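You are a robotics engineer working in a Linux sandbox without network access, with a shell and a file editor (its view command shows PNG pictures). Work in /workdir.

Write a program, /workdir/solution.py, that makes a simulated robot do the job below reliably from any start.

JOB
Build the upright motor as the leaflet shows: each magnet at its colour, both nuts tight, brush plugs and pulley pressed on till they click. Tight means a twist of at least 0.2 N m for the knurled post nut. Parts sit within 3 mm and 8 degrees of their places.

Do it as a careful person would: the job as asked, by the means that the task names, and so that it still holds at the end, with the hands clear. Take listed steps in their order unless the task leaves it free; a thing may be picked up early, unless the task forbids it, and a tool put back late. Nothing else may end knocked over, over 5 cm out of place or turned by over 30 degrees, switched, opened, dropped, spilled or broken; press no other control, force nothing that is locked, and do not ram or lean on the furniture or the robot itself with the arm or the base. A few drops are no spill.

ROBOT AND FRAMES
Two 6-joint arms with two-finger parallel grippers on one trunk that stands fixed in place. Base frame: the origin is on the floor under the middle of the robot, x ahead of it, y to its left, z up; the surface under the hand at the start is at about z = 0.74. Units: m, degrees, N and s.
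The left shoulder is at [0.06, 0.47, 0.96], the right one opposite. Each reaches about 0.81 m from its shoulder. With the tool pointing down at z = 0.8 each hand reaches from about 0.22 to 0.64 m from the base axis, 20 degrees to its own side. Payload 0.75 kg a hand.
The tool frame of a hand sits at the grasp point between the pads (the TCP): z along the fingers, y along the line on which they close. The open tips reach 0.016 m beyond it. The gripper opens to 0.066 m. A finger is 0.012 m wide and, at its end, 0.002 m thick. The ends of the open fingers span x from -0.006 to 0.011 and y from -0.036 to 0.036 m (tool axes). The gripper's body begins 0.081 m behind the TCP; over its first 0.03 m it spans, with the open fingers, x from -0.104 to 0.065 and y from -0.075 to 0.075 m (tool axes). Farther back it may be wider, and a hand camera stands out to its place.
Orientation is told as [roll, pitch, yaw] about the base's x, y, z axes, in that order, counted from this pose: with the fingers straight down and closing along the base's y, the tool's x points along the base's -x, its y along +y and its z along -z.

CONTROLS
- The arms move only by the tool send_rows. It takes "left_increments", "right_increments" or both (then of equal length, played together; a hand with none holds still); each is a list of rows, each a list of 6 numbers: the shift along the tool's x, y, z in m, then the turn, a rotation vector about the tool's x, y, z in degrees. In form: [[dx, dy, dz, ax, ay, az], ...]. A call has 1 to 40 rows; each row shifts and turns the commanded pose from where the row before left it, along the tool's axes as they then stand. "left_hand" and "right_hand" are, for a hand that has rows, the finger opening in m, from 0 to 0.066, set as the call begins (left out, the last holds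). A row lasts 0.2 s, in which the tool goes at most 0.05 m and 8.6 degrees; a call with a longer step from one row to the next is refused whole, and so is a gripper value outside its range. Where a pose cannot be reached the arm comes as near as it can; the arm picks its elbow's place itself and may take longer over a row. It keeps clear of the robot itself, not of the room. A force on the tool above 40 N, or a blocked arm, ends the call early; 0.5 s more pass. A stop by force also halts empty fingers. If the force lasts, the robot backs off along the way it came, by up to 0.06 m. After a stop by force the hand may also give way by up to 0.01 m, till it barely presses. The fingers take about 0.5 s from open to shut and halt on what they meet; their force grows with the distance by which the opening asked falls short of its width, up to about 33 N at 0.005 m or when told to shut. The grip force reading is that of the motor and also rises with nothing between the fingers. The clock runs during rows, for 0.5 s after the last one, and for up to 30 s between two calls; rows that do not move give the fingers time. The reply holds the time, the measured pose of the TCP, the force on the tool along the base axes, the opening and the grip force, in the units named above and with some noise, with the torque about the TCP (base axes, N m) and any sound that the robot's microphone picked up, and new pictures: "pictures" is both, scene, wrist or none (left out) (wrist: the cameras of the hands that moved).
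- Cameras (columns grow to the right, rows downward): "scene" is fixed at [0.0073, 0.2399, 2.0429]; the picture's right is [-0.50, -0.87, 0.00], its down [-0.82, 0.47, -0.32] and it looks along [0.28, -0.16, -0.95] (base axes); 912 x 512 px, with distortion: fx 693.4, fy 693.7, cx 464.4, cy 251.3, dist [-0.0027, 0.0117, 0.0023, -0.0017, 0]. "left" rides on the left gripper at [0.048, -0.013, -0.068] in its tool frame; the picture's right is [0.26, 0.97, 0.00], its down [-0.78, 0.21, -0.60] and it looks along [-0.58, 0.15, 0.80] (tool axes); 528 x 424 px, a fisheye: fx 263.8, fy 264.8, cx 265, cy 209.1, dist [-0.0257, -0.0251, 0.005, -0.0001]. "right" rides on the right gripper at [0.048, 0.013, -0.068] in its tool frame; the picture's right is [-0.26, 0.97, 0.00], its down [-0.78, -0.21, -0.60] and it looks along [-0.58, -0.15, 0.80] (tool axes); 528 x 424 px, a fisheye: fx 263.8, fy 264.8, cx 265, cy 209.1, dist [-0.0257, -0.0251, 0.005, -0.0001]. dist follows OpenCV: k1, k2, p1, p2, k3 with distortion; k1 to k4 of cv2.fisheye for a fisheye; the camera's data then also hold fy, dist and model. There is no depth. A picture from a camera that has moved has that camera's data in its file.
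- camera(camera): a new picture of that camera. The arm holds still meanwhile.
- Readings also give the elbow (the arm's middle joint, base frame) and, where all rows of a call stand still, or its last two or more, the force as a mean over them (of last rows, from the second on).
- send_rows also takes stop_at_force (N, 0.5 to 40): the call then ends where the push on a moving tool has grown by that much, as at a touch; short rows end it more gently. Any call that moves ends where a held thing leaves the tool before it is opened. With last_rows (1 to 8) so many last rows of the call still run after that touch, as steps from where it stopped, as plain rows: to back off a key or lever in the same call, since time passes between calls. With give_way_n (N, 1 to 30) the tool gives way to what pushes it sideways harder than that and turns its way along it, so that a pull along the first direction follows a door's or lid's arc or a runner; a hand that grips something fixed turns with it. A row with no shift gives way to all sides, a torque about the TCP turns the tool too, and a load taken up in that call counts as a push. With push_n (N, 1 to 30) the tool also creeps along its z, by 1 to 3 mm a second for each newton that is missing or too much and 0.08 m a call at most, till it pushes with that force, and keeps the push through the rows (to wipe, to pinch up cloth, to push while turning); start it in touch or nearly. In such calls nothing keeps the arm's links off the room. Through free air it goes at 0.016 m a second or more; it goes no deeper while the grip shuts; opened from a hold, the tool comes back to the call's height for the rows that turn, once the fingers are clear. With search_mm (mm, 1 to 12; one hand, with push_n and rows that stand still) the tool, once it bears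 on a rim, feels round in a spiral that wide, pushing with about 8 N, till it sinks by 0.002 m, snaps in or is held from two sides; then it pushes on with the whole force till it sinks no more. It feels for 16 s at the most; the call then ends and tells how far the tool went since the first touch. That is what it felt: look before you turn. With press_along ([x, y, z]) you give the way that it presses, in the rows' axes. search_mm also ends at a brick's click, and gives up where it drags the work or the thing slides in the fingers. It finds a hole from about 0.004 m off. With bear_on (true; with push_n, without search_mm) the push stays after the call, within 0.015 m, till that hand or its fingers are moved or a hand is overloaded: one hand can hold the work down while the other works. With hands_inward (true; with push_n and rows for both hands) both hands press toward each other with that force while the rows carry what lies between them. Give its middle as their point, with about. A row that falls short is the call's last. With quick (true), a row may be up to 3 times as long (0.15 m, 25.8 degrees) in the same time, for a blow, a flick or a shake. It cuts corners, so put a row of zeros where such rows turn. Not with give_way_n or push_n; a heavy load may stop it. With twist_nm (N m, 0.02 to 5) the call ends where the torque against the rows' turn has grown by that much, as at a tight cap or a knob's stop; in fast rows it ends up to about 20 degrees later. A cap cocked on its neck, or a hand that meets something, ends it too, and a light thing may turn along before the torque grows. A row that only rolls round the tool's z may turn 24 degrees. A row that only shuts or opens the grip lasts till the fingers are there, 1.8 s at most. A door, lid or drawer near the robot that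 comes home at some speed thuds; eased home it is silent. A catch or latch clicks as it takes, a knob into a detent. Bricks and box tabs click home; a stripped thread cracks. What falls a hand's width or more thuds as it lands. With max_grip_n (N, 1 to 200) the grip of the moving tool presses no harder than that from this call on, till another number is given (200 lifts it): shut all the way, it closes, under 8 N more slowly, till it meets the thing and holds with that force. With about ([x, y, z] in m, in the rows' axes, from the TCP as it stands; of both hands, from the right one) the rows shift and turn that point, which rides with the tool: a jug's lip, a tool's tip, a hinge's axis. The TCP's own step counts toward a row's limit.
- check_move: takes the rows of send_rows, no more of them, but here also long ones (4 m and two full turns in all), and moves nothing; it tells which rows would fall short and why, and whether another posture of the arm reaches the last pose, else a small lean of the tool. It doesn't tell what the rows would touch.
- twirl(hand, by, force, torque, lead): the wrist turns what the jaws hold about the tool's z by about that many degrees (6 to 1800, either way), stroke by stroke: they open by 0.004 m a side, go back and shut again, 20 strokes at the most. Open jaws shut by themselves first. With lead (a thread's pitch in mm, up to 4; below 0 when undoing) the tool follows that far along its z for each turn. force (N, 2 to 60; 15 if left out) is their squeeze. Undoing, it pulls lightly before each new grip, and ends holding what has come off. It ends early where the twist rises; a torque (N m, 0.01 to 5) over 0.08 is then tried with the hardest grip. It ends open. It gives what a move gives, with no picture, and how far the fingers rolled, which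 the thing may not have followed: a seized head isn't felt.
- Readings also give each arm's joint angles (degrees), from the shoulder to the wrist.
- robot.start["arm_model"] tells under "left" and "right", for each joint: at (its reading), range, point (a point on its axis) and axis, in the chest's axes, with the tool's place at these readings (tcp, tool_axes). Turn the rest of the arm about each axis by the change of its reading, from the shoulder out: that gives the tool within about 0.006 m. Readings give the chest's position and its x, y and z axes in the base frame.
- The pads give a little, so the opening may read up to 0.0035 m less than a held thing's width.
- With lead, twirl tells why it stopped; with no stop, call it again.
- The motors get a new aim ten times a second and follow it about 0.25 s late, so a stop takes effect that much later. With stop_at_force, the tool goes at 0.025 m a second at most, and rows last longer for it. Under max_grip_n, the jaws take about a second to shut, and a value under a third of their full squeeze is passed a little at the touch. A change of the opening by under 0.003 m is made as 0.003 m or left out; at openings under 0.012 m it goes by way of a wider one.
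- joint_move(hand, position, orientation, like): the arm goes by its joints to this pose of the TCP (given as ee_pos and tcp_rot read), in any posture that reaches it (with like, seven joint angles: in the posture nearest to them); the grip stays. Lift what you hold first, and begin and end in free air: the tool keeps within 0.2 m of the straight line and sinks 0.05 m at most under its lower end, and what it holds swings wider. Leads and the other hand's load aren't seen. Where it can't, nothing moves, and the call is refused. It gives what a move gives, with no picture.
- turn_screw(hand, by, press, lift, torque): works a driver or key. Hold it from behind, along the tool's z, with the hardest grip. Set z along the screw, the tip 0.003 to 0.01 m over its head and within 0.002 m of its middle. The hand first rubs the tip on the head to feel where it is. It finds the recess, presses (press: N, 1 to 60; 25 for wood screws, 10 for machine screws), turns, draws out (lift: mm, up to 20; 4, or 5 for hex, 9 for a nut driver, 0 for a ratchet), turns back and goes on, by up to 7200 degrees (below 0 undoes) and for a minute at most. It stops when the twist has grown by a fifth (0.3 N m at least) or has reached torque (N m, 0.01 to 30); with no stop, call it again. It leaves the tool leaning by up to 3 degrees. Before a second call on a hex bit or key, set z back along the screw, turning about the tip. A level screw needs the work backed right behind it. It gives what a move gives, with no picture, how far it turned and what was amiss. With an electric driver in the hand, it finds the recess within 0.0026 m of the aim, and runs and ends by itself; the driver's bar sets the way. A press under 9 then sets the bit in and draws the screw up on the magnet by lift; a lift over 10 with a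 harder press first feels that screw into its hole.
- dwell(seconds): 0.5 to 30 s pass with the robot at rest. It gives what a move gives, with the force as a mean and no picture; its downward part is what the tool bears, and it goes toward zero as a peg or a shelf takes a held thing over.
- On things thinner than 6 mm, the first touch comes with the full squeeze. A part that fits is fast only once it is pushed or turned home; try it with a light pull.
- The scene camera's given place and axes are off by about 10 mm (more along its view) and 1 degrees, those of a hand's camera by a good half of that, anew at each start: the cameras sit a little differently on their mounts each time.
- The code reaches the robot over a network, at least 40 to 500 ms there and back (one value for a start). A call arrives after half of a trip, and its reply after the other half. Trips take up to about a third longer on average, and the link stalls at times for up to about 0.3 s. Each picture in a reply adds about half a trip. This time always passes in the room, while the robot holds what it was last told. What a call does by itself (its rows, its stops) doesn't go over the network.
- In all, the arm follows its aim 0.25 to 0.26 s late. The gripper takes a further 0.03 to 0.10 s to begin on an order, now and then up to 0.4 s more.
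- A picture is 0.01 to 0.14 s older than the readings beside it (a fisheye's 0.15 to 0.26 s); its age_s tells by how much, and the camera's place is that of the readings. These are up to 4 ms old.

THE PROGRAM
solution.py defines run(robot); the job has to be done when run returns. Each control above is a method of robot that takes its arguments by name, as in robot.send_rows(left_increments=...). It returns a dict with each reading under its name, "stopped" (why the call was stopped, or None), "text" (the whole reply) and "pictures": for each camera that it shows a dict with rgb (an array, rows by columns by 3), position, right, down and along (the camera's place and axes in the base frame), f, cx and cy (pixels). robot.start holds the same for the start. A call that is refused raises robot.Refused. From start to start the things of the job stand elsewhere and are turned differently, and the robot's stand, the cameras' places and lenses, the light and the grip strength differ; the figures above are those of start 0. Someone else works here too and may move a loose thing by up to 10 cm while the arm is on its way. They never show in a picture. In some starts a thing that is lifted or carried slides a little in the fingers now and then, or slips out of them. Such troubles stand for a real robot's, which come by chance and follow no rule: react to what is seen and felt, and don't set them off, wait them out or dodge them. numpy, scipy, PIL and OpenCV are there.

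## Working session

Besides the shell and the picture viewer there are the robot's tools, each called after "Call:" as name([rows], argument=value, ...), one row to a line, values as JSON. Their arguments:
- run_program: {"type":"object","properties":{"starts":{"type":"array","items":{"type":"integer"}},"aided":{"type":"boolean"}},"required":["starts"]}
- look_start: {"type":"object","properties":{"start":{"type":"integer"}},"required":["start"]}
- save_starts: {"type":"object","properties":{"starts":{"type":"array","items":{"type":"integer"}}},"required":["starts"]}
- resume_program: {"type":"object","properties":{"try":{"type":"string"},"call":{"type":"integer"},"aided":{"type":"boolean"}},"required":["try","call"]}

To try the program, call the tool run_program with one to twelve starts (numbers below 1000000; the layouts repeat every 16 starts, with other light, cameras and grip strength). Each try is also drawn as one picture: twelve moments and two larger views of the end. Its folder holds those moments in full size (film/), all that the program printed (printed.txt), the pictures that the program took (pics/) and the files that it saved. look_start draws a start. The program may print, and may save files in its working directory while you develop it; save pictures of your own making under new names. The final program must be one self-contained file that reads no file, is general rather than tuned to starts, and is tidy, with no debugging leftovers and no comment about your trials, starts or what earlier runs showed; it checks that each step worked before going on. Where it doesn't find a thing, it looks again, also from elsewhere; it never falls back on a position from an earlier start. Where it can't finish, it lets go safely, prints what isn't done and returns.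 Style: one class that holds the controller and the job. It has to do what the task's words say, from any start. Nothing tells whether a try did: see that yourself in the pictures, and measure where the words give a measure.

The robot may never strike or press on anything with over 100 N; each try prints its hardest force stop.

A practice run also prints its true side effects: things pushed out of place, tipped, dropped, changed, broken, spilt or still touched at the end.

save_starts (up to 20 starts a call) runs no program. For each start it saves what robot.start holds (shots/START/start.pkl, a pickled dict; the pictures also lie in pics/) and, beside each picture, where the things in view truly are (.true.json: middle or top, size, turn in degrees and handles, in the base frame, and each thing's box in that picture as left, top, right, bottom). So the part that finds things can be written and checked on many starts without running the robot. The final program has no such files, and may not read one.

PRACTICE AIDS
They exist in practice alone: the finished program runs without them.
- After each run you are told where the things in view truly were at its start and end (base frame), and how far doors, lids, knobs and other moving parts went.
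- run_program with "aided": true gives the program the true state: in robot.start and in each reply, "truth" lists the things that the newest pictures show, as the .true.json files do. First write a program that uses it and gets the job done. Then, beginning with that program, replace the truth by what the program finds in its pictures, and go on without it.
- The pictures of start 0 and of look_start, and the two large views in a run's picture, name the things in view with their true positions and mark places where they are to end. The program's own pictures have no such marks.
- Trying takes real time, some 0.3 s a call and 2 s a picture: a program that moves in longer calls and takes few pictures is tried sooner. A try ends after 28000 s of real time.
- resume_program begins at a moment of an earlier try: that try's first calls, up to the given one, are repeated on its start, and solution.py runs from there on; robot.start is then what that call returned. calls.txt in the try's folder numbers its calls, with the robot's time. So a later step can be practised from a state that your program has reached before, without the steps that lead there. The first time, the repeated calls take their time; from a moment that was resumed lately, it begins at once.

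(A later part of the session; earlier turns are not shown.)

```bash
cd /workdir && sed -n 1,400p src/g_handling.py
```

```text
    # ---------------------------------------------------------- taking and putting

    def reach_for(self, part, plan):
        """Brings the open fingers down on either side of a loose part, measuring it on the way."""
        hand, across = plan.hand, (part.pose @ plan.grip)[:3, 1]
        rise = apply(part.pose, part.kind.skin)[:, 2].max() - apply(part.pose @ plan.grip, FINGERTIP)[2] + 10
        above = shift(*rise * ([0, 0, 1] - across[2] * across) / (1 - across[2] ** 2))
        self.make_way_for(hand)
        self.travel(hand, self.reachable(hand, shift(z=28) @ above @ part.pose @ plan.grip), WIDE_OPEN)
        view = self.look(hand)
        self.confirm(part, view, 12)
        self.confirm_neighbours(part, view)
        part.failures.append(plan)  # until it has come off
        goal = part.pose @ plan.grip
        self.glide(hand, above @ goal, opening=self.free_opening(hand, goal, part))
        tolerance = np.clip((self.opening(hand) - part.width) / 6, 1.2, 2)
        self.settle(hand, above @ goal, tolerance)
        self.confirm(part, self.look(hand), 4)
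        goal = part.pose @ plan.grip
        sunk = self.table + 0.6 - apply(goal, skin_of(fingers(self.opening(hand))))[:, 2].min()
        goal[2, 3] += max(sunk, 0)
        self.glide(hand, goal, pace=4)
        if abs(across[2]) < 0.25:
            self.settle(hand, goal, tolerance, 2)
        else:  # the lower finger reaches under the part and would flick it away on the way up
            self.glide(hand, goal, pace=2)
        self.debug('at grasp', None, None, None, (to_six(invert(goal) @ self.tool(hand)), self.tool(hand)[2, 3] - goal[2, 3], sunk, self.opening(hand), self.reply[hand + '_wrist_force']))
        if self.tool(hand)[2, 3] > goal[2, 3] + 3.5:
            self.lift(hand, 30)
            self.lose(part, part.pose, 'is in the way of the fingers')
        if sunk > 0 and abs(across[2]) > 0.06:  # of two fingers at unlike heights, the lower one is to feel the table
            self.glide(hand, shift(z=-3) @ self.tool(hand))
            self.debug('felt', None, None, None, (self.tool(hand)[2, 3] - goal[2, 3], self.reply[hand + '_wrist_force']))

    def pick(self, part, plan):
        hand, arm = plan.hand, self.arms[plan.hand]
        part.pose, part.width = plan.start, plan.width
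        self.reach_for(part, plan)
        opening, tool = self.opening(hand), self.tool(hand)
        if self.squeeze(hand, 0, max_grip_n=200, may_stop=True):
            tool = self.tool(hand)
        self.debug('shut', None, None, None, (self.opening(hand), self.reply[hand + '_finger_force'], self.reply[hand + '_wrist_force']))
        if abs(self.opening(hand) + 1 - part.width) > min(4, part.width / 2 + 0.5):
            self.squeeze(hand, opening, may_stop=True)
            self.lose(part, part.pose, 'was not gripped well')
        grip = invert(part.pose) @ tool
        part.grip = invert(plan.swing) @ grip @ shift(y=(invert(grip) @ plan.grip)[1, 3])
        part.home, part.pose, arm.held = part.pose @ plan.swing, None, part
        part.struck, part.illusion = False, 0.0
        self.lift(hand, 30)
        self.refit_held(hand, self.look(hand))

    def let_go(self, hand, pose):
        arm = self.arms[hand]
        part, arm.held = arm.held, None
        part.pose = pose
        self.squeeze(hand, self.free_opening(hand, self.tool(hand), part))
        self.lift(hand, 36)

    def set_down(self, hand, pose):
        """Puts the held part on the table."""
        part = self.arms[hand].held
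        self.travel(hand, self.reachable(hand, shift(z=25) @ pose @ part.grip))
        self.refit_held(hand, self.look(hand))
        self.glide(hand, shift(z=8) @ pose @ part.grip)
        self.settle(hand, shift(z=8) @ pose @ part.grip, 2.0, 3)
        self.glide(hand, shift(z=-3) @ pose @ part.grip, pace=2)
        self.debug('set down', None, None, None, to_six(invert(pose) @ self.carried(hand)))
        self.let_go(hand, shift(*self.carried(hand)[:2, 3] - pose[:2, 3]) @ pose)

    def nudge(self, bar):
        """Pushes one end of a bar round with the shut fingers, so that it points more toward a shoulder, if it can."""
        cloud, options = self.cloud(bar), []
        for hand, pose, end, stroke in product(HANDS, equivalents(bar.kind, [bar.pose])[0], (45, -45), (45, 30, 18)):
            facing = turn('z', heading(pose[:3, 3] - self.arms[hand].shoulder))
            swung = pose @ shift(-end / 2) @ turn('z', -np.degrees(stroke / 1.5 / end)) @ shift(end / 2)
            gain = abs(swung[:, 0] @ facing[:, 0]) - abs(pose[:, 0] @ facing[:, 0])
            if gain > 0.1 and KDTree(cloud[:, :2]).query(apply(swung, bar.kind.skin)[:, :2])[0].min() > 5:
                tools = np.array([shift(*apply(pose, [end, 28, 2])) @ facing @ turn('y', -lean) @ POINTING_DOWN
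                                  @ shift(*-FINGERTIP) for lean in range(20, 56, 5)])
                way = shift(*-(stroke + 9) * pose[:3, 1])
                cost, i = self.easiest(hand, tools, bar, 0, self.strain(hand, way @ tools) - 20 * gain)
                options.append((cost + self.crowding(hand, way @ tools[i], 0, cloud), hand, tools[i], way))
        cost, hand, tool, way = min(options, key=lambda option: option[0], default=[np.inf] * 4)
        if cost == np.inf:
            return False
        self.make_way_for(hand)
        self.travel(hand, self.reachable(hand, shift(z=35) @ tool), 0)
        stance = invert(bar.pose) @ tool
        self.confirm(bar, self.look(hand), 12)
        tool = bar.pose @ stance
        self.settle(hand, shift(z=18) @ tool, 2.5, 3)
        self.glide(hand, tool, pace=4)
        self.debug('rake', None, None, None, (to_six(invert(tool) @ self.tool(hand)), self.reply[hand + '_wrist_force']))
        self.glide(hand, way @ tool, pace=4)
        self.debug('raked', None, None, None, (self.tool(hand)[:3, 3] - (way @ tool)[:3, 3], self.reply[hand + '_wrist_force']))
        self.lift(hand, 36)
        return True

    def empty_hands(self):
        for hand, arm in self.arms.items():
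            if arm.held:
                self.set_down(hand, self.place_for(hand))

    # ---------------------------------------------------------- putting a part in

    def over_seat(self, seat, mouth, height=0):
        """The true pose of a part on its way down to its seat, at a height over one of its mouths."""
        pose = shift(z=mouth.height + height - seat[2, 3]) @ seat @ shift(mouth.aside)
        result = self.foot @ pose
        if mouth.host:
            host = self.parts[mouth.host]
            result[:2, 3] = (host.pose @ invert(host.seat) @ pose)[:2, 3]
        return result

    def align(self, part, plan):
        """Holds the part just over its first mouth and measures both anew."""
        hand, seat, mouth = plan.hand, plan.seat, part.mouths[0]
        self.travel(hand, self.reachable(hand, self.over_seat(seat, mouth, 18) @ part.grip, 594))
        for hover, tolerance in ((12, 2.5), (6, 1.2), (6, 1.2)):
            before = self.over_seat(seat, mouth, hover) @ part.grip
            self.settle(hand, before, tolerance, point=invert(part.grip)[:3, 3])
            view = self.look(hand)
            seen = self.refit_held(hand, view)
            if length(to_six(plan.grip @ invert(part.grip))[3:] * [1, 1, 1.2]) > 12:  # twisted, it may spring out
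                raise RuntimeError(f'the {part.name} has turned between the fingers')
            self.refit_motor(view)
            if mouth.host:
                self.refit_host(self.parts[mouth.host], view)
            change = to_six(invert(before) @ self.over_seat(seat, mouth, hover) @ part.grip)
            if seen and hover == 6 and length(change) < 1.2:
                return
        if not seen:
            raise RuntimeError(f'the {part.name} cannot be made out between the fingers')

    def thread(self, hand, place, play, depth, doubt, pecks):
        """Pecks about a true point, ever deeper, until the held part's lower end sinks in or shifts in the fingers.

        The point lies at a depth below the part's first mouth.
        """
        arm, part, width = self.arms[hand], self.arms[hand].held, self.opening(hand)
        point, spots = invert(part.grip)[:3, 3], lattice((4.5, 4.5), (0.3, 0.3))
        sight = (self.tool(hand)[:3, :3] @ SIGHT)[:2]
        vague = (0.45 / (sight @ sight + 1e-6) + 0.4) * (spots @ sight) ** 2
        belief = np.exp(-0.5 * (length(spots) ** 2 - vague) / doubt ** 2)
        nearby = length(spots[:, None] - spots) < play
        q, guided = self.aims(hand), depth > 0
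        lift = min(depth + 9, 27) if guided else 27
        for _ in range(3):
            self.bounce(hand, q, max(lift - 8, 17), guided)
            at = self.carried(hand)[:3, 3] - place
            self.debug('dry', None, None, None, at)
            if length(at[:2]) < 1.8:
                break
            q = self.steer(hand, q, point, np.r_[-0.7 * at[:2], 0])
        q = joints(arm.shoulder, shift(z=-5.2 - at[2]) @ arm.command)
        for _ in range(max(round(pecks * 0.9 / play), 3)):
            aim = spots[(nearby @ belief).argmax()]
            q = self.steer(hand, q, point, np.r_[0.7 * (aim - at[:2]), -0.4])
            self.bounce(hand, q, lift, guided)
            if -2.3 < self.carried(hand)[2, 3] - place[2] < -1.1:
                self.send(hand, [joints(arm.shoulder, shift(z=-4) @ arm.command)], give_way_n=30)
            at = self.carried(hand)[:3, 3] - place
            self.debug('peck', None, None, None, (place[2] - self.table, aim, at, self.reply[hand + '_wrist_force'], self.opening(hand)))
            if at[2] < -2.3:
                excess = at[:2] * max(1 - 0.7 * play / length(at[:2]), 0)
                part.grip = invert(shift(*-excess) @ self.carried(hand)) @ self.tool(hand)
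                return True
            if abs(self.opening(hand) - width) > 0.5:
                break
            belief *= 1 - 0.8 * np.exp(-0.5 * (length(spots - at[:2]) / (0.6 * play)) ** 2)
        return False

    def lower(self, hand, goal):
        """Lowers the held part toward a true pose, and tells how far above it the part has stayed."""
        self.glide(hand, shift(*goal[:3, 3] - self.carried(hand)[:3, 3]) @ self.tool(hand), pace=3)
        self.debug('lower', None, None, None, (goal[2, 3] - self.table, self.carried(hand)[:3, 3] - goal[:3, 3], self.reply[hand + '_wrist_force']))
        return self.carried(hand)[2, 3] - goal[2, 3]

    def slide(self, hand, goal):
        """Steers the held part's lower end down a slant to a true point."""
        arm, start = self.arms[hand], self.carried(hand)[:3, 3]
        for aim in np.linspace(start, goal, 9)[1:]:
            q = joints(arm.shoulder, shift(z=(goal[2] - start[2]) / 8) @ arm.command)
            way = 0.8 * (aim - self.carried(hand)[:3, 3]) * [1, 1, 0]
            self.send(hand, [self.steer(hand, q, invert(arm.held.grip)[:3, 3], way)])
            self.debug('slide', None, None, None, (aim[2] - self.table, self.carried(hand)[:3, 3] - aim, self.reply[hand + '_wrist_force']))

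    def enter(self, hand, seat, doubt, pecks):
        """Takes the held part through its mouths and down to its seat. Tells whether it has got there."""
        part = self.arms[hand].held
        for mouth in part.mouths:
            depth = part.mouths[0].height - mouth.height
            if depth and self.lower(hand, self.over_seat(seat, mouth, 3)) > 6:
                return False
            if not self.thread(hand, self.over_seat(seat, mouth)[:3, 3], mouth.play, depth, doubt, pecks):
                return False
        if part.kind.drift:
            self.slide(hand, apply(self.foot @ seat, [part.kind.drift, 0, -1]))
            return self.carried(hand)[2, 3] < self.table + KEY_TOP - 0.4
        return self.lower(hand, self.over_seat(seat, mouth, seat[2, 3] + part.kind.proud - 3 - mouth.height)) < 7

    def put_in(self, part, plan):
        hand = plan.hand
        for doubt, pecks in ((0.9, 5), (1.3, 6), (1.7, 8), (2.0, 8)):
            self.align(part, plan)
            if self.enter(hand, plan.seat, doubt, pecks) or self.clicked:
                break
            part.struck = not part.kind.square
        else:
            raise RuntimeError(f'the {part.name} does not go in')
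        if part.kind.fastening == 'press':
            self.press(hand, apply(invert(part.grip), part.kind.hold), 25)
        part.fitted = True
        self.let_go(hand, self.foot @ shift(z=part.kind.proud) @ part.seat)
        self.check_seated(hand, part, part.kind.proud)

    def bring(self, part):
        """Takes a loose part to its seat, by way of the table where one carry will not do."""
        for _ in range(4):
            plan = self.plan_carry(part)
            if not plan:
                self.oriented = part.kind is BRIDGE and not self.on_motor(part.pose) and self.nudge(part)
                self.lose(part, part.pose, 'lay where no arm could take it to its place')
            self.pick(plan.part, plan)
            if plan.seat is not None:
                self.put_in(part, plan)
                return
            self.set_down(plan.hand, plan.end @ plan.swing)
            plan.part.failures.pop()
        raise RuntimeError(f'the {part.name} gets no nearer to its place')

    # ---------------------------------------------------------- pressing home

    def press(self, hand, point, most):
        """Presses down ever harder at a point on the tool until something clicks, then eases off without pulling."""
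        q, start = self.aims(hand), self.angles(hand)
        for force in range(5, most + 1, 5):
            if self.clicked or not self.send(hand, [self.loaded(hand, q, point, force)], rest=2, may_stop=True):
                break
            self.debug('press', None, None, None, (force, apply(invert(self.foot) @ self.tool(hand), point), self.reply[hand + '_wrist_force']))
        q = q + self.angles(hand) - start
        self.send(hand, [self.loaded(hand, q, point, rest) for rest in (force / 2, force / 4, 1.5)], may_stop=True)
        self.debug('eased', None, None, None, (apply(invert(self.foot) @ self.tool(hand), point), self.reply[hand + '_wrist_force']))

    def press_home(self, part):
        """Presses on a part with the fingertips; they straddle the shaft that comes through the pulley."""
        top, opening = [0, 0, 2 * part.kind.middle[2]], 9 if part.kind is PULLEY else 0
        hand, tool = self.stance_over(part, apply(part.pose, top), opening)
        self.make_way_for(hand)
        self.travel(hand, self.reachable(hand, shift(z=30) @ tool), 40)
        self.gap_under(part, self.look(hand))
        tool = shift(*apply(part.pose, top) - apply(tool, TOE)) @ tool
        self.glide(hand, shift(z=9) @ tool, opening=opening)
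        self.settle(hand, shift(z=9) @ tool, tries=7)
        self.glide(hand, shift(z=-2) @ tool, pace=2)
        self.press(hand, TOE, 45)
        self.lift(hand, 40)
        self.squeeze(hand, 40)
        self.check_seated(hand, part, 0)
        if not self.clicked:
            raise RuntimeError(f'the {part.name} has not clicked')

    # ---------------------------------------------------------- the nuts

    def nut_stance(self, hand, nut, height):
        """Tool pose with the wrist's axis through a nut and the fingertips at a height, as upright as the arm reaches."""
        shoulder, at = self.arms[hand].shoulder, apply(self.foot, [*nut.seat[:2, 3], height])
        lean = np.degrees(np.arcsin(max(length(at[:2] - shoulder[:2]) - 582, 0) / (WRIST_TO_TCP + FINGERTIP[2])))
        return shift(*at) @ turn('z', heading(at - shoulder)) @ turn('y', -lean) @ POINTING_DOWN @ shift(z=-FINGERTIP[2])

    def leave_nut(self, hand, nut, why):
        self.squeeze(hand, NUT_OPENING + 6)
        self.lift(hand, 30)
        raise RuntimeError(f'the fingers {why} the {nut.name}')

    def wind_back(self, hand, nut, angle, point):
        """Opens, turns the wrist back to an angle and brings a point on the tool back into the nut."""
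        for attempt in range(4):
            off = apply(self.tool(hand), point) - apply(self.foot @ nut.seat, [0, 0, 7.5])
            if attempt and length(off) < 2:
                break
            q = self.steer(hand, self.aims(hand), point, -0.5 * off)
            self.send(hand, [q], opening=NUT_OPENING)
            if self.roll(hand, angle - q[5], 23, wait=3 if attempt else 0, twist_nm=0.1):
                self.leave_nut(hand, nut, 'have caught on')
        self.debug('centred', None, None, None, (attempt, off))

    def tighten(self, hand, nut):
        """Turns a nut with the hardest grip, pressing down to hold the foot. Tells the highest twist that it has taken."""
        self.wind_back(hand, nut, -38, np.array([2.2, 0, 14]))
        self.roll(hand, 10, 4)
        friction, twists = self.wrist_torque(hand), [0.0]
        self.squeeze(hand, 0, max_grip_n=200)
        q = self.aims(hand)
        self.send(hand, [self.loaded(hand, q, FINGERTIP, 6)], rest=2)
        self.debug('loaded', None, None, None, (self.opening(hand), apply(invert(self.foot) @ self.tool(hand), FINGERTIP), self.reply[hand + '_wrist_force']))
        while len(twists) < 12 and max(twists) < AMPLE_TWIST and self.opening(hand) > NUT.width - 4:
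            self.roll(hand, 4.5, 1.6)
            twists.append(self.wrist_torque(hand) - friction)
        self.debug('twists', None, None, None, (self.reply[hand + '_finger_force'], friction, np.array(twists[1:]), apply(invert(self.foot) @ self.tool(hand), FINGERTIP)))
        self.send(hand, [np.r_[q[:5], self.angles(hand)[5]]], may_stop=True)
        self.squeeze(hand, NUT_OPENING)
        return max(twists)

    def run_down(self, hand, nut):
        """Turns a nut in strokes until it is down on the bridge: lightly at first, then firmly enough to feel it land."""
        arm, signs = self.arms[hand], 0
        for _ in range(16):
            self.wind_back(hand, nut, -140, np.array([0, 0, 16.0]))
            gap = self.gap_under(nut, self.look(hand))
            if gap == np.inf:
                self.check_seated(hand, nut, NUT.proud)
                raise RuntimeError(f'the {nut.name} was out of sight')
            signs += gap < 0.3
            upward = arm.command[2, 3] - self.reading(hand)[2, 3] - 2.5
            if gap > NUT.proud - 1 and upward > 0:  # a nut that is not yet on its thread would rise with the arm
                self.send(hand, [joints(arm.shoulder, shift(z=-upward) @ arm.command)])
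            grip, step, twist = (9, 14, 0.06) if gap > 2.8 else (24, 9, 0.08)
            stopped = self.roll(hand, 280, step, wait=7, opening=0, max_grip_n=grip, twist_nm=twist)
            if self.opening(hand) < NUT.width - 2.2:
                self.leave_nut(hand, nut, 'have slipped off')
            if stopped and gap < 2.5 or signs > 2:
                return
        raise RuntimeError(f'the {nut.name} does not run down')

    def screw_down(self, nut):
        hand = self.nearer_hand(nut.pose)
        self.make_way_for(hand)
        self.travel(hand, self.reachable(hand, self.nut_stance(hand, nut, 118), 594), NUT_OPENING)
        self.refit_motor(self.look(hand))
        self.glide(hand, self.nut_stance(hand, nut, 95), pace=4)
        self.settle(hand, self.nut_stance(hand, nut, 95), 1.5)
        self.roll(hand, -140 - self.aims(hand)[5], 23, wait=3)  # the arm sags onto its aim while the wrist turns
        self.run_down(hand, nut)
        tight = any(self.tighten(hand, nut) >= twist for twist in (AMPLE_TWIST, 1.25 * TIGHT_TWIST, TIGHT_TWIST))
        self.lift(hand, 30)
        self.check_seated(hand, nut, 0)
        if not tight:
            raise RuntimeError(f'the {nut.name} is not tight')

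    # ---------------------------------------------------------- the job

    def install(self, part):
        """Does one step of the leaflet, and begins it anew after a mishap. Tells whether it is done."""
        self.clicked = False
        for _ in range(9):
            try:
                self.empty_hands()
                self.find(part)
                if not part.fitted:
                    self.bring(part)
                if part.kind.fastening == 'screw':
                    self.screw_down(part)
                elif part.kind.fastening == 'press' and not self.clicked:
                    self.press_home(part)
                part.done, part.pose = True, self.foot @ part.seat
                return True
            except (RuntimeError, ValueError) as mishap:
                print(f'{part.name}: {mishap}')
                self.debug('MISHAP', None, None, None, mishap)
        return False

    def stand_clear(self):
        for _ in range(3):
            try:
                self.empty_hands()
                for hand in HANDS:
                    self.park(hand)
                return
            except (RuntimeError, ValueError) as mishap:
                print(f'while standing clear: {mishap}')

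    def build(self):
        to_do = [name for name, *_ in STEPS]
        while to_do and self.install(self.parts[to_do[0]]):
            self.debug('DONE', None, None, None, to_do[0])
            del to_do[0]
        self.stand_clear()
        print('Not done: ' + ', '.join(to_do) if to_do else 'The motor is built.')


def run(robot):
    MotorBuilder(robot).build()
```

```bash
cd /workdir && cat dev/wrapper.py; cat build; grep -n "^    def " src/f_seeing.py src/e_control.py | awk -F'def ' '{print $1 $2}' | cut -c1-110; ls runs/055_start315/pics | tail -70 | tr '\n' ' '
```

```text
import sys, traceback
sys.path.insert(0, '/workdir/dev')
from rig import Logged, instrument
import motor


def run(robot):
    R = Logged(robot)
    try:
        b = motor.MotorBuilder(R)
        instrument(b, R)
        b.build()
        print('time', R.log[-1]['r']['time_s'], 'calls', len(R.log))
    except Exception:
        traceback.print_exc(file=sys.stdout)
    finally:
        R.save()
#!/bin/bash
cd /workdir; cat src/[a-z]_*.py > dev/motor.py
src/f_seeing.py:3:    debug(self, *a): pass
src/f_seeing.py:5:    note_sighting(self, view, found):
src/f_seeing.py:32:    move_motor(self, foot):
src/f_seeing.py:38:    find_foot(self, hand):
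src/f_seeing.py:52:    sight_motor(self, view, doubt):
src/f_seeing.py:58:    survey(self, hand):
src/f_seeing.py:73:    get_bearings(self):
src/f_seeing.py:86:    spot_parts(self, views, parts, middle, span):
src/f_seeing.py:113:    spot_on_motor(self, part):
src/f_seeing.py:130:    lose(self, part, near, how):
src/f_seeing.py:134:    find(self, part):
src/f_seeing.py:151:    refit_loose(self, part, view, doubt):
src/f_seeing.py:159:    confirm(self, part, view, doubt):
src/f_seeing.py:170:    confirm_neighbours(self, part, view):
src/f_seeing.py:182:    fit_held(self, hand, view, loosened):
src/f_seeing.py:215:    refit_held(self, hand, view):
src/f_seeing.py:227:    refit_motor(self, view):
src/f_seeing.py:245:    refit_host(self, part, view):
src/f_seeing.py:257:    gap_under(self, part, view):
src/f_seeing.py:271:    check_seated(self, hand, part, proud):
src/e_control.py:45:    __init__(self, robot):
src/e_control.py:62:    reading(self, hand):
src/e_control.py:67:    angles(self, hand):
src/e_control.py:71:    aims(self, hand):
src/e_control.py:75:    tool(self, hand):
src/e_control.py:80:    carried(self, hand):
src/e_control.py:84:    opening(self, hand):
src/e_control.py:87:    wrist_torque(self, hand):
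src/e_control.py:91:    camera_mount(self, hand):
src/e_control.py:98:    look(self, hand):
src/e_control.py:104:    situate(self, view):
src/e_control.py:113:    play(self, hand, rows, end, opening=None, **options):
src/e_control.py:137:    send(self, hand, path, rest=1, may_stop=False, **options):
src/e_control.py:159:    roll(self, hand, angle, step, wait=0, **options):
src/e_control.py:169:    squeeze(self, hand, opening, **options):
src/e_control.py:172:    reachable(self, hand, tool, reach=590):
src/e_control.py:178:    aloft(self, hand, tool):
src/e_control.py:186:    travel(self, hand, goal, opening=None, rest=1):
src/e_control.py:205:    park(self, hand):
src/e_control.py:211:    make_way_for(self, hand):
src/e_control.py:216:    nearer_hand(self, pose):
src/e_control.py:219:    look_at(self, hand, place, distance, bearing=0, slant=25, roll=0):
src/e_control.py:236:    glide(self, hand, goal, pace=8.0, **options):
src/e_control.py:245:    lift(self, hand, height):
src/e_control.py:248:    settle(self, hand, goal, tolerance=1.2, tries=5, point=FINGERTIP):
src/e_control.py:261:    steer(self, hand, q, point, way, spin=0.0):
src/e_control.py:269:    bounce(self, hand, q, height=22.0, guided=False):
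src/e_control.py:282:    loaded(self, hand, q, point, force):
src/e_control.py:290:    strain(self, hand, tools):
src/e_control.py:302:    scenery(self, *without):
src/e_control.py:307:    motor(self):
src/e_control.py:312:    on_motor(self, pose):
src/e_control.py:315:    cloud(self, without):
src/e_control.py:318:    crowding(self, hand, tool, opening, cloud):
src/e_control.py:327:    free_opening(self, hand, tool, part):
src/e_control.py:339:    free_places(self, part, rest):
src/e_control.py:348:    route(self, part, rest, must_stop=False):
src/e_control.py:393:    plan_carry(self, part):
src/e_control.py:410:    easiest(self, hand, tools, part, opening, costs=0):
src/e_control.py:419:    stance_over(self, part, point, opening):
src/e_control.py:428:    place_for(self, hand):
413_left.json 413_left.png 415_left.json 415_left.png 421_right.json 421_right.png 423_right.json 423_right.png 425_right.json 425_right.png 427_right.json 427_right.png 433_left.json 433_left.png 437_left.json 437_left.png 443_left.json 443_left.png 447_left.json 447_left.png 450_left.json 450_left.png 456_left.json 456_left.png 460_left.json 460_left.png 472_left.json 472_left.png 478_left.json 478_left.png 485_left.json 485_left.png 493_left.json 493_left.png 494_left.json 494_left.png 498_left.json 498_left.png 500_left.json 500_left.png 507_left.json 507_left.png 508_left.json 508_left.png 511_left.json 511_left.png 520_left.json 520_left.png 526_left.json 526_left.png 531_left.json 531_left.png 597_left.json 597_left.png 600_left.json 600_left.png 605_left.json 605_left.png 614_left.json 614_left.png 615_left.json 615_left.png 618_left.json 618_left.png 625_left.json 625_left.png 631_left.json 631_left.png 639_left.json 639_left.png 
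```

```bash
cd /workdir && cat dev/pics.py; python3 dev/pics.py 055_start315 456 460 472 478 485 493 494 498 500 507 508 511 520 526 531 597 600 605 614 615; sed -n 225,290p src/f_seeing.py
```

```text
import cv2,numpy as np,sys
r=sys.argv[1]; ims=[]
import glob
for n in sys.argv[2:]:
    f=glob.glob(f'/workdir/runs/{r}/pics/{int(n):03d}_*.png')[0]; im=cv2.imread(f)[::-1,::-1].copy(); im=cv2.resize(im,(396,318)); cv2.putText(im,n,(5,20),0,.7,(0,255,255),2); ims.append(im)
while len(ims)%4: ims.append(ims[0]*0)
cv2.imwrite('/workdir/v/a.png',np.vstack([np.hstack(ims[i:i+4]) for i in range(0,len(ims),4)]))
        return found.support > 0.45

    def refit_motor(self, view):
        """Measures the foot anew, and takes the fitted parts along with it."""
        body, others = self.motor()
        level = shift(*self.foot[:2, 3], self.table) @ turn('z', heading(self.foot[:2, 0]))
        for doubt, yaws in ((4, (0,)), (12, range(-4, 5, 2)), (24, range(-15, 16, 3))):
            shifts = lattice((doubt, doubt, 0), (doubt / 16, doubt / 16, 1))
            pose = search(view, body, [level @ turn('z', yaw) for yaw in yaws], shifts, 1.2, others)[0]
            found = fit([view], body, pose, [2, 2, 0.3, 0.05, 0.05, 1], others)
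            self.debug('foot', view if found.support < 0.7 else None, body, found, to_six(invert(self.foot) @ found.pose))
            if found.seen < 50:
                return
            if found.support > 0.6:
                self.move_motor(found.pose)
                return
        if found.support < 0.45 and found.seen > 100:
            self.oriented = False
            raise RuntimeError('the motor foot is not where it was')

    def refit_host(self, part, view):
        """Measures how a fitted part lies within its play."""
        seat, others = self.foot @ part.seat, self.scenery(part)
        play, lean = (0.2, 1) if part.kind is ARMATURE else (1, 0)
        poses = [seat @ from_six([0, 0, 0, *angles]) for angles in lattice((lean, lean, 0), (1, 1, 1))]
        poses = search(view, part.kind.body, poses, lattice((2 * play, 2 * play, 0), (0.4, 0.4, 1)), 1.0, others)
        spread = [play, play, 0.3, lean + 0.05, lean + 0.05, 1 if part.kind is BRIDGE else 0.01]
        found = best_fit([view], part.kind.body, [part.pose, *poses[:3]], spread, others, prior=seat)
        self.debug('host', view, part.kind.body, found, (part.name, to_six(invert(seat) @ found.pose)))
        if found.support > 0.6 and found.seen > 40 and tilt(found.pose) < 1.6:
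            part.pose = found.pose

    def gap_under(self, part, view):
        """Measures how far above its seat a part stands in the motor; infinite if it is not seen there."""
        self.refit_motor(view)
        seat, others = self.foot @ part.seat, self.scenery(part)
        poses = [search(view, part.kind.body, [shift(z=z) @ seat], lattice((2, 2, 1), (0.5, 0.5, 1)), 1.0, others)[0]
                 for z in (0, 3, 6, 9)]
        spread = [0.4, 0.4, 3, 2, 2, 0.01 if part.kind.spins is ALL_ROUND else 4]
        found = best_fit([view], part.kind.body, poses, spread, others, prior=seat)
        self.debug('placed', view, part.kind.body, found, to_six(invert(seat) @ found.pose))
        if found.support < 0.62 or found.seen < 20 or not lines_up(part.kind, seat, found.pose):
            return np.inf
        part.pose = found.pose
        return found.pose[2, 3] - seat[2, 3]

    def check_seated(self, hand, part, proud):
        """Checks from where the hand is, and if need be from elsewhere, that a part is down on its seat."""
        gap = self.gap_under(part, self.look(hand))
        for bearing in (-15, 20):
            if gap > proud + 2.6:
                gap = min(gap, self.gap_under(part, self.look_at(hand, self.foot[:2, 3], 215, bearing, 40)))
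        if gap == np.inf:
            self.lose(part, self.foot, 'is not on its seat')
        if gap > proud + 2.6:
            part.fitted = False
            raise RuntimeError(f'the {part.name} stands {gap:.0f} mm above its seat')
```

View /workdir/v/a.png

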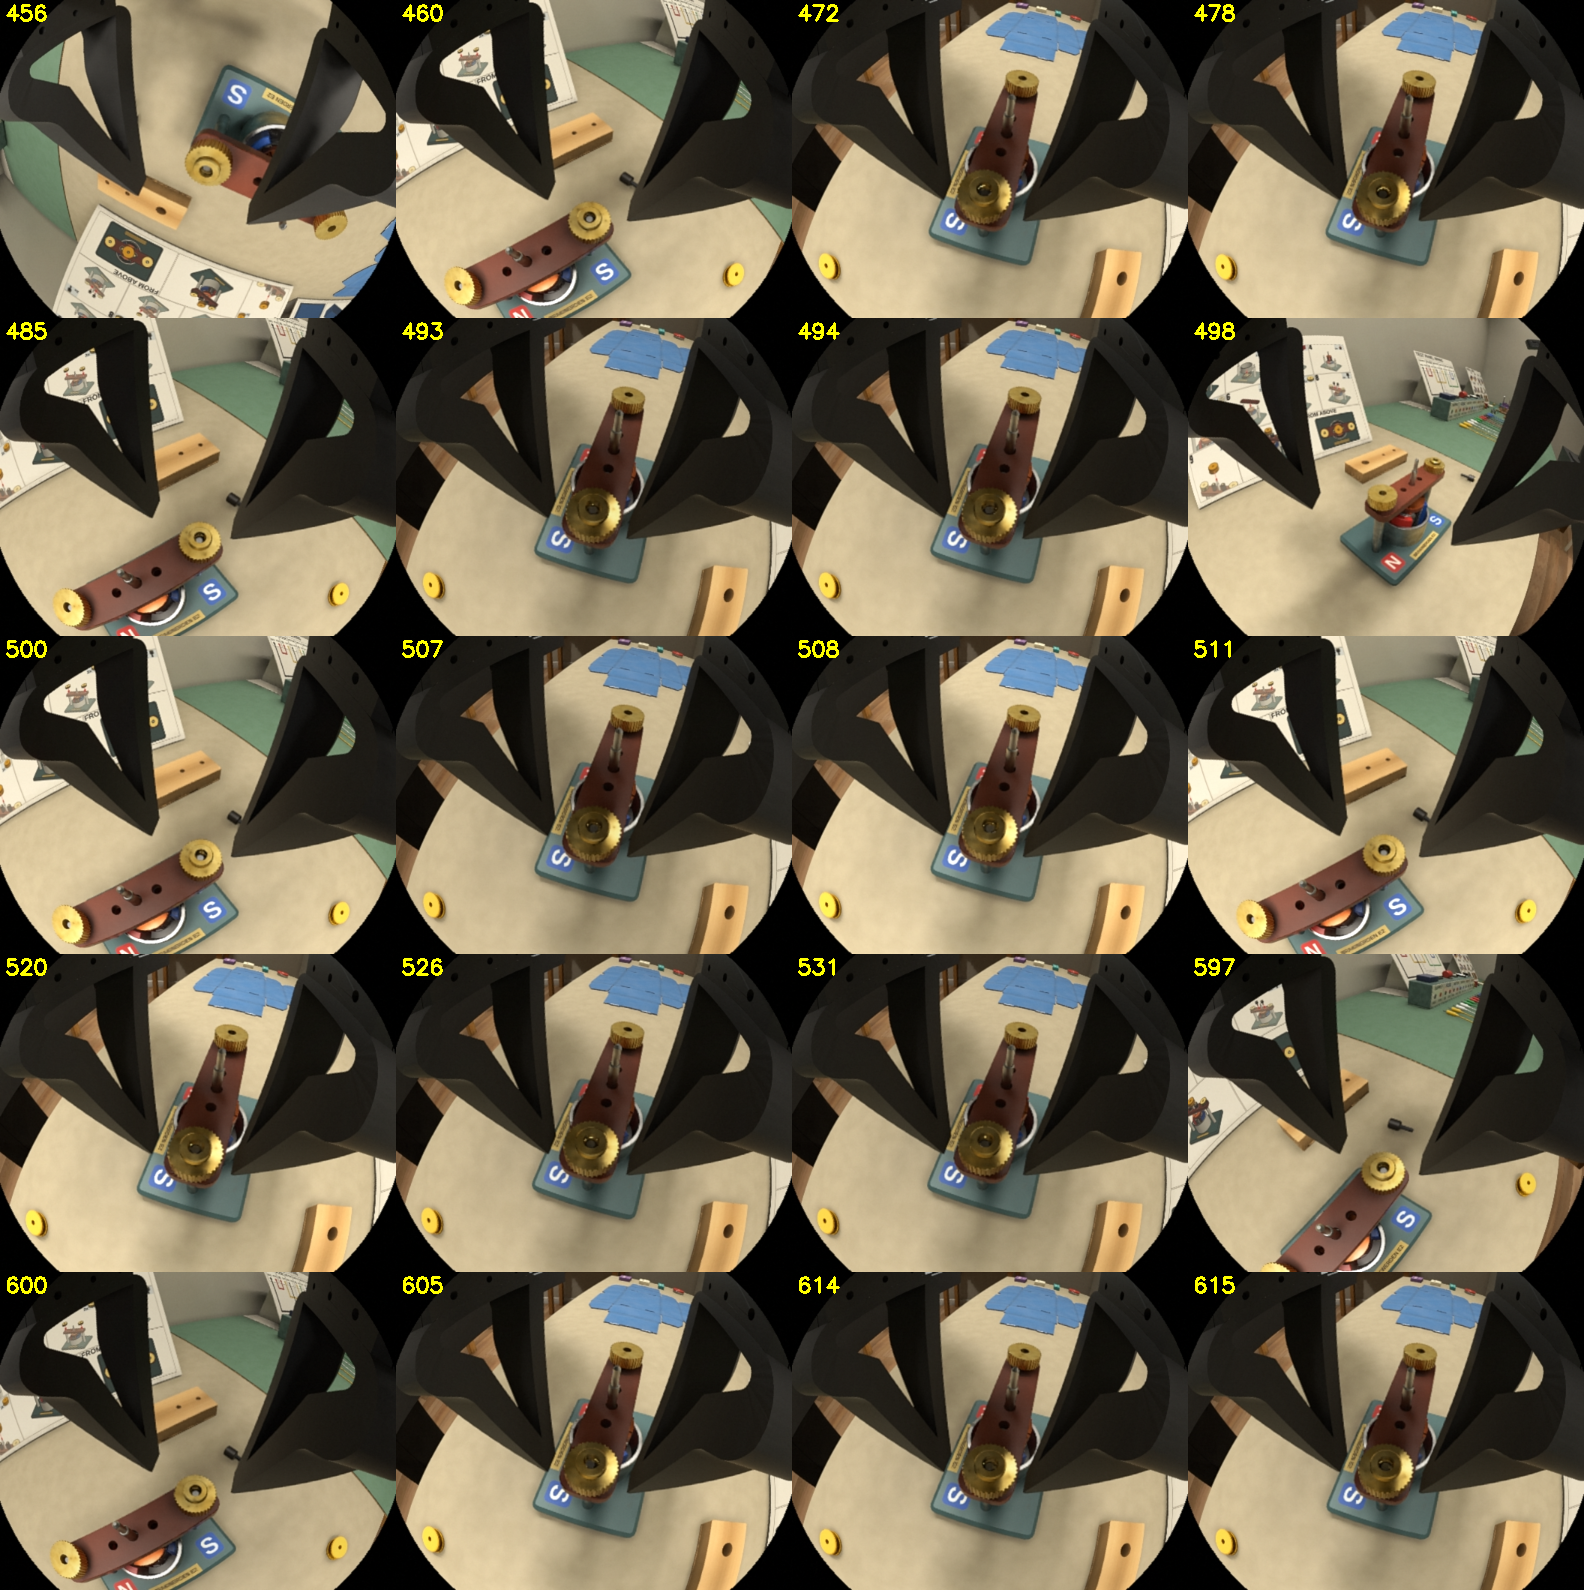

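```bash
cd /workdir && ls runs/055_start315/pics | grep png | tr '\n' ' ' | sed 's/.png//g'; sed -n 1,225p src/f_seeing.py
```

```text
000_left 000_right 000_scene 004_right 007_right 010_right 013_right 016_right 018_right 021_right 024_right 026_right 029_right 032_right 037_left 040_left 043_left 046_left 049_left 051_left 054_left 057_left 059_left 062_left 064_left 067_left 070_left 077_left 082_left 088_left 095_left 098_left 101_left 103_left 107_left 112_left 115_left 130_left 133_left 135_left 140_left 145_left 148_left 162_left 165_left 169_left 174_left 178_left 181_left 192_left 196_left 199_left 203_left 209_left 213_left 223_left 226_left 230_left 232_left 234_left 236_left 239_left 241_left 246_left 250_left 254_left 267_left 271_left 273_left 277_left 280_left 284_left 290_left 293_left 301_left 310_left 316_left 321_left 325_left 330_left 336_left 340_left 357_left 360_left 363_left 369_left 373_left 376_left 382_left 386_left 393_left 397_left 398_left 403_left 405_left 407_left 409_left 411_left 413_left 415_left 421_right 423_right 425_right 427_right 433_left 437_left 443_left 447_left 450_left 456_left 460_left 472_left 478_left 485_left 493_left 494_left 498_left 500_left 507_left 508_left 511_left 520_left 526_left 531_left 597_left 600_left 605_left 614_left 615_left 618_left 625_left 631_left 639_left     # ---------------------------------------------------------- finding things

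    def debug(self, *a): pass

    def note_sighting(self, view, found):
        """Adds a fit of the motor if it is sound, then solves for the foot's place and for both arms' joint offsets."""
        self.sightings.pop((view.hand, *view.angles), None)
        if found.support < 0.7 - 0.08 * self.parts['ring'].fitted or found.seen < 60:
            return False
        self.sightings[(view.hand, *view.angles)] = invert(view.camera) @ found.pose, min(found.seen / 250, 1)

        def unpack(x):
            return shift(*x[:3]) @ turn('z', x[3]), {'left': x[4:10], 'right': x[10:]}

        def errors(x):
            foot, offsets = unpack(x)
            terms = [(x[2] - TABLE_HEIGHT) / 1.5, x[4:10] / JOINT_OFFSET_SPREAD, x[10:] / JOINT_OFFSET_SPREAD]
            for (hand, *q), (seen, weight) in self.sightings.items():
                arm = self.arms[hand]
                error = to_six(invert(foot) @ forward(arm.shoulder, q + offsets[hand]) @ arm.mount @ seen)
                terms.append(weight * error / [0.5, 0.5, 0.5, 0.25, 0.25, 0.2])
            return np.hstack(terms)

        start = np.r_[found.pose[:3, 3], heading(found.pose[:2, 0]), self.arms['left'].offsets, self.arms['right'].offsets]
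        foot, offsets = unpack(least_squares(errors, start, loss='soft_l1', f_scale=2).x)
        self.move_motor(foot)
        self.table = foot[2, 3]
        for hand in HANDS:
            self.arms[hand].offsets = offsets[hand]
        return True

    def move_motor(self, foot):
        for part in self.parts.values():
            if part.fitted:
                part.pose = foot @ invert(self.foot) @ part.pose
        self.foot = foot

    def find_foot(self, hand):
        middle = np.array([430, 0]) if self.foot is None else self.foot[:2, 3]
        body, others = self.motor()
        riders = [(rider, invert(self.foot) @ pose) for rider, pose in others if self.on_motor(pose)]
        for offset in ((0, 0), (0, 130), (0, -130), (-100, 0), (100, 0)):
            view = self.look_at(hand, middle + offset, 290)
            found = spot_motor(view, body, self.table, riders)
            if self.foot is not None:
                found = max(found, fit_motor(view, body, self.foot, 8, others), key=lambda fitted: fitted.support)
            self.debug('spot', None, FOOT, found, hand)
            if self.note_sighting(view, found):
                return view
        raise RuntimeError('the motor foot is nowhere to be seen')

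    def sight_motor(self, view, doubt):
        body, others = self.motor()
        found = fit_motor(self.situate(view), body, self.foot, doubt, others)
        self.debug('calibrate', None, FOOT, found, to_six(invert(self.foot) @ found.pose))
        return self.note_sighting(view, found)

    def survey(self, hand):
        """Pictures of this arm's side of the table. Those that show the foot tell the joints' offsets."""
        round_foot = [((0, 0), *stance) for stance in ((235, 0, 35, 50), (235, 0, 35, -50), (240, -20, 45), (240, 20, 25))]
        veer = (0, 25, -25)[self.surveys % 3]
        round_table = [((x, HANDS[hand] * y), 250, 0, 17 + x // 20, veer)
                       for x, y in ((140, 60), (-140, 30), (-150, 130), (-140, 230), (0, 230), (140, 220))]
        views = [self.find_foot(hand)]
        for offset, *stance in round_foot + round_table:
            views.append(self.look_at(hand, self.foot[:2, 3] + offset, *stance))
            if not self.sight_motor(views[-1], 8) and len(views) < 6:
                self.sight_motor(views[-1], 18)
        if sum(self.sight_motor(view, 6) for view in views) < 5:
            raise RuntimeError('the motor foot is not seen in one place from all sides')
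        return views

    def get_bearings(self):
        """Calibrates both arms and finds all loose parts."""
        loose = [part for part in self.parts.values() if not part.fitted]
        for part in loose:
            part.pose = part.last_seen = None
        self.oriented, self.sightings = False, {}
        views = self.survey('right') + self.survey('left')
        self.spot_parts([self.situate(view) for view in views], loose, self.foot[:2, 3] + [15, 15], (230, 315))
        self.oriented, self.surveys = True, self.surveys + 1
        if self.area is None:
            places = [pose[:2, 3] for _, pose in self.scenery()]
            self.area = Delaunay(np.vstack([places, self.foot[:2, 3] + lattice((100, 150), (100, 150))]))

    def spot_parts(self, views, parts, middle, span):
        """Finds loose parts within a span round a place: the large ones first, and each standing or lying as usual first."""
        corner, size = middle - span, (2 * np.array(span) / CELL).astype(int)
        origin = shift(*corner, self.table)
        plan_at, guesses = cache(lambda height: edge_plan(views, corner, size, self.table + height)), {}
        for usual, part in product((True, False), sorted(parts, key=lambda part: -len(part.kind.skin))):
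            kind, others = part.kind, self.scenery(part)
            rests = [rest for rest in kind.rests if usual == (is_lying(rest) == is_lying(kind.rests[0]))]
            rests += [shift(z=kind.sunk)] * bool(usual and kind.sunk)
            if not rests or not usual and guesses[part.name].merit > CERTAIN:
                continue
            free = np.ones(size, np.float32)
            for body, pose in others:
                if body is not BLOCK.body:
                    cells = ((apply(pose, skin_of(body))[:, :2] - corner) / CELL).astype(np.int32)
                    cv2.fillConvexPoly(free, cv2.convexHull(cells[:, ::-1].copy()), 0)
            rated = [examine(views, kind, origin @ pose, others)
                     for rest in rests for pose in likely_places(plan_at, free, kind, rest)]
            if not usual:
                for guess in (max(rated, key=lambda guess: guess.merit), guesses[part.name]):
                    place = [*apply(guess.pose, kind.middle)[:2], self.table]
                    rated += [guess] + [examine(views, kind, pose, others)
                                        for rest in rests for pose in ways_to_rest(views, kind, rest, place, others)]
            found = guesses[part.name] = max(rated, key=lambda guess: guess.merit)
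            self.debug('spotted', None, None, found, (part.name, found.merit, apply(invert(self.foot) @ found.pose, kind.middle), tilt(found.pose)))
            part.pose = found.pose if found.merit > LIKELY and not self.on_motor(found.pose) else None

    def spot_on_motor(self, part):
        """Looks for a part that may have dropped onto the motor, or even into its seat; if in doubt, on the table too."""
        views = [self.look_at(hand, self.foot[:2, 3], 225, *stance) for hand in HANDS for stance in ((-20, 40), (20, 20))]
        for view in views:
            self.refit_motor(view)
        kind, others, back = part.kind, self.scenery(), invert(self.foot)
        poses = [shift(z=z) @ self.foot @ part.seat for z in (0, 5, 10)]
        poses += ways_to_perch(views, kind, [(body, pose) for body, pose in others if self.on_motor(pose)])
        found = max((examine(views, kind, pose, others, perched=True) for pose in poses), key=lambda guess: guess.merit)
        self.debug('perched', views[1], kind.body, found, (part.name, found.merit, apply(invert(self.foot) @ found.pose, kind.middle), tilt(found.pose)))
        if found.merit < CERTAIN:
            self.get_bearings()
        if found.merit > LIKELY and part.pose is None:
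            part.pose = self.foot @ back @ found.pose
            part.fitted = any(lines_up(kind, part.seat, pose) and pose[2, 3] < part.seat[2, 3] + kind.proud + 2.6
                              for pose in equivalents(kind, [back @ found.pose])[0])

    def lose(self, part, near, how):
        part.pose, part.last_seen, part.fitted = None, near, False
        raise RuntimeError(f'the {part.name} {how}')

    def find(self, part):
        """Makes sure that the foot and this part are known, and looks for what has gone astray."""
        for lost in self.parts.values():
            if self.oriented and lost.last_seen is not None:
                hand, near, lost.last_seen = self.nearer_hand(lost.last_seen), lost.last_seen[:2, 3], None
                views = [self.look_at(hand, near + offset, 225, slant=20)
                         for offset in ((50, 60), (50, -60), (-60, -60), (-60, 60))]
                self.spot_parts(views, [lost], near, (150, 150))
        if part.pose is None and self.oriented:
            self.spot_on_motor(part)
        if not self.oriented:
            self.get_bearings()
        if part.pose is None:
            raise RuntimeError(f'the {part.name} is nowhere to be seen')

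    # ---------------------------------------------------------- measuring from near by

    def refit_loose(self, part, view, doubt):
        """Fits a loose part that lies within so many mm of where it was last seen."""
        others, middle = self.scenery(part), shift(*apply(part.pose, part.kind.middle))
        yaws = (0,) if turns_freely(part.kind, part.pose) else range(-9, 10, 3)
        poses = [middle @ turn('z', yaw) @ invert(middle) @ part.pose for yaw in yaws]
        poses = search(view, part.kind.body, poses, lattice((doubt, doubt, 0), (doubt / 10, doubt / 10, 1)), 1.2, others)
        return fit_resting([view], part.kind, poses[:3], others, 1.0)

    def confirm(self, part, view, doubt):
        """Measures a loose part anew. Seen from low down, a small shift is rather put down to the table's height."""
        found = self.refit_loose(part, view, doubt)
        self.debug('rest', view, part.kind.body, found, (part.name, to_six(invert(part.pose) @ found.pose)))
        if found.support < 0.55:
            self.lose(part, part.pose, 'is not where it was')
        before, now = (apply(pose, part.kind.middle) for pose in (part.pose, found.pose))
        sight = now - view.camera[:3, 3]
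        trust = sight / np.square([doubt / 4, doubt / 4, 0.7])
        part.pose = shift(*sight * (trust @ (before - now)) / (trust @ sight)) @ found.pose

    def confirm_neighbours(self, part, view):
        """Checks that the loose things in plain sight round a part have not been moved."""
        for other in self.parts.values():
            if other is not part and other.pose is not None and not other.fitted:
                skin = apply(other.pose, other.kind.skin)
                near = length(skin.mean(0) - view.camera[:3, 3]) < 260
                if near and in_sight(view, skin, self.scenery(other)).mean() > 0.8:
                    found = self.refit_loose(other, view, 6)
                    self.debug('neighbour', None, None, found, other.name)
                    if found.support < 0.35:
                        self.lose(other, other.pose, 'is not where it was')

    def fit_held(self, hand, view, loosened):
        """Fits the part between the fingers, in which it only turns when it has been loosened.

        The picture tells little of its distance, so that is kept unless the part has slid up or down.
        """
        part, expected, others = self.arms[hand].held, self.carried(hand), self.scenery()
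        body, pivot = part.kind.body, self.tool(hand) @ shift(*FINGERTIP) @ turn('y', heading(SIGHT[::-2]))
        angles, play = (range(-18, 19, 3), 2) if loosened else ((0,), 0.05)

        def change(found):
            return to_six(invert(pivot) @ found.pose @ invert(expected) @ pivot)

        def merit(found):
            return found.seen * (found.support - 0.3 - length(change(found) * [1, 2, 1, 0.5, 0.5, 0.5]) / 90)

        hold, swivel = shift(*part.kind.hold), part.kind.swivel
        poses = [pivot @ turn('y', angle) @ invert(pivot) @ expected @ hold @ turn('z', yaw) @ invert(hold)
                 for angle in angles for yaw in range(-swivel, swivel + 1, 5)]
        poses = search(view, body, poses, lattice((5, 2, 8), (0.5, 0.5, 1)) @ pivot[:3, :3].T, 1.0, others)
        rocking = 0.1 if part.kind.square and not loosened else play + 0.35
        spread = [1.5, 0.5, 1.5, rocking + swivel / 15, play, rocking + swivel / 9]
        found = max((fit([view], body, pose, spread, others, frame=pivot) for pose in (expected, *poses[:5])), key=merit)
        moved, up = change(found)[:3] - [0, 0, part.illusion], pivot[2, :3]
        trust = up / np.square([0.4, 2, max(0.8, 42 / np.ptp(part.kind.skin[:, 0]))])
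        slide, noise = trust @ moved / (trust @ up), max(2.2, 3.5 / np.sqrt(trust @ up))
        slide *= slide < -noise or loosened and slide > noise
        if found.seen:
            ray = visible_edges(view, body, found.pose, others)[0].mean(0) - view.camera[:3, 3]
            found.pose = shift(*ray * (slide * up[2] - change(found)[2]) / (ray @ pivot[:3, 2])) @ found.pose
        found.illusion = np.clip(part.illusion + 0.5 * (moved[2] - slide * up[2]), -2, 2)
        self.debug('held', view, body, found, (change(found), 'loose', moved, 'slide', slide, loosened))
        return found

    def refit_held(self, hand, view):
        """Measures how the part sits between the fingers, and tells whether it could be made out."""
        part = self.arms[hand].held
        found = self.fit_held(hand, view, part.struck)
        if found.support < 0.65 and not part.struck:
            turned = self.fit_held(hand, view, True)
            found = turned if turned.support > found.support + 0.12 else found
        if found.support > 0.45:
            part.grip, part.illusion = invert(found.pose) @ self.tool(hand), found.illusion
        view.obstacles.append((part.kind.body, self.carried(hand)))
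        return found.support > 0.45
```

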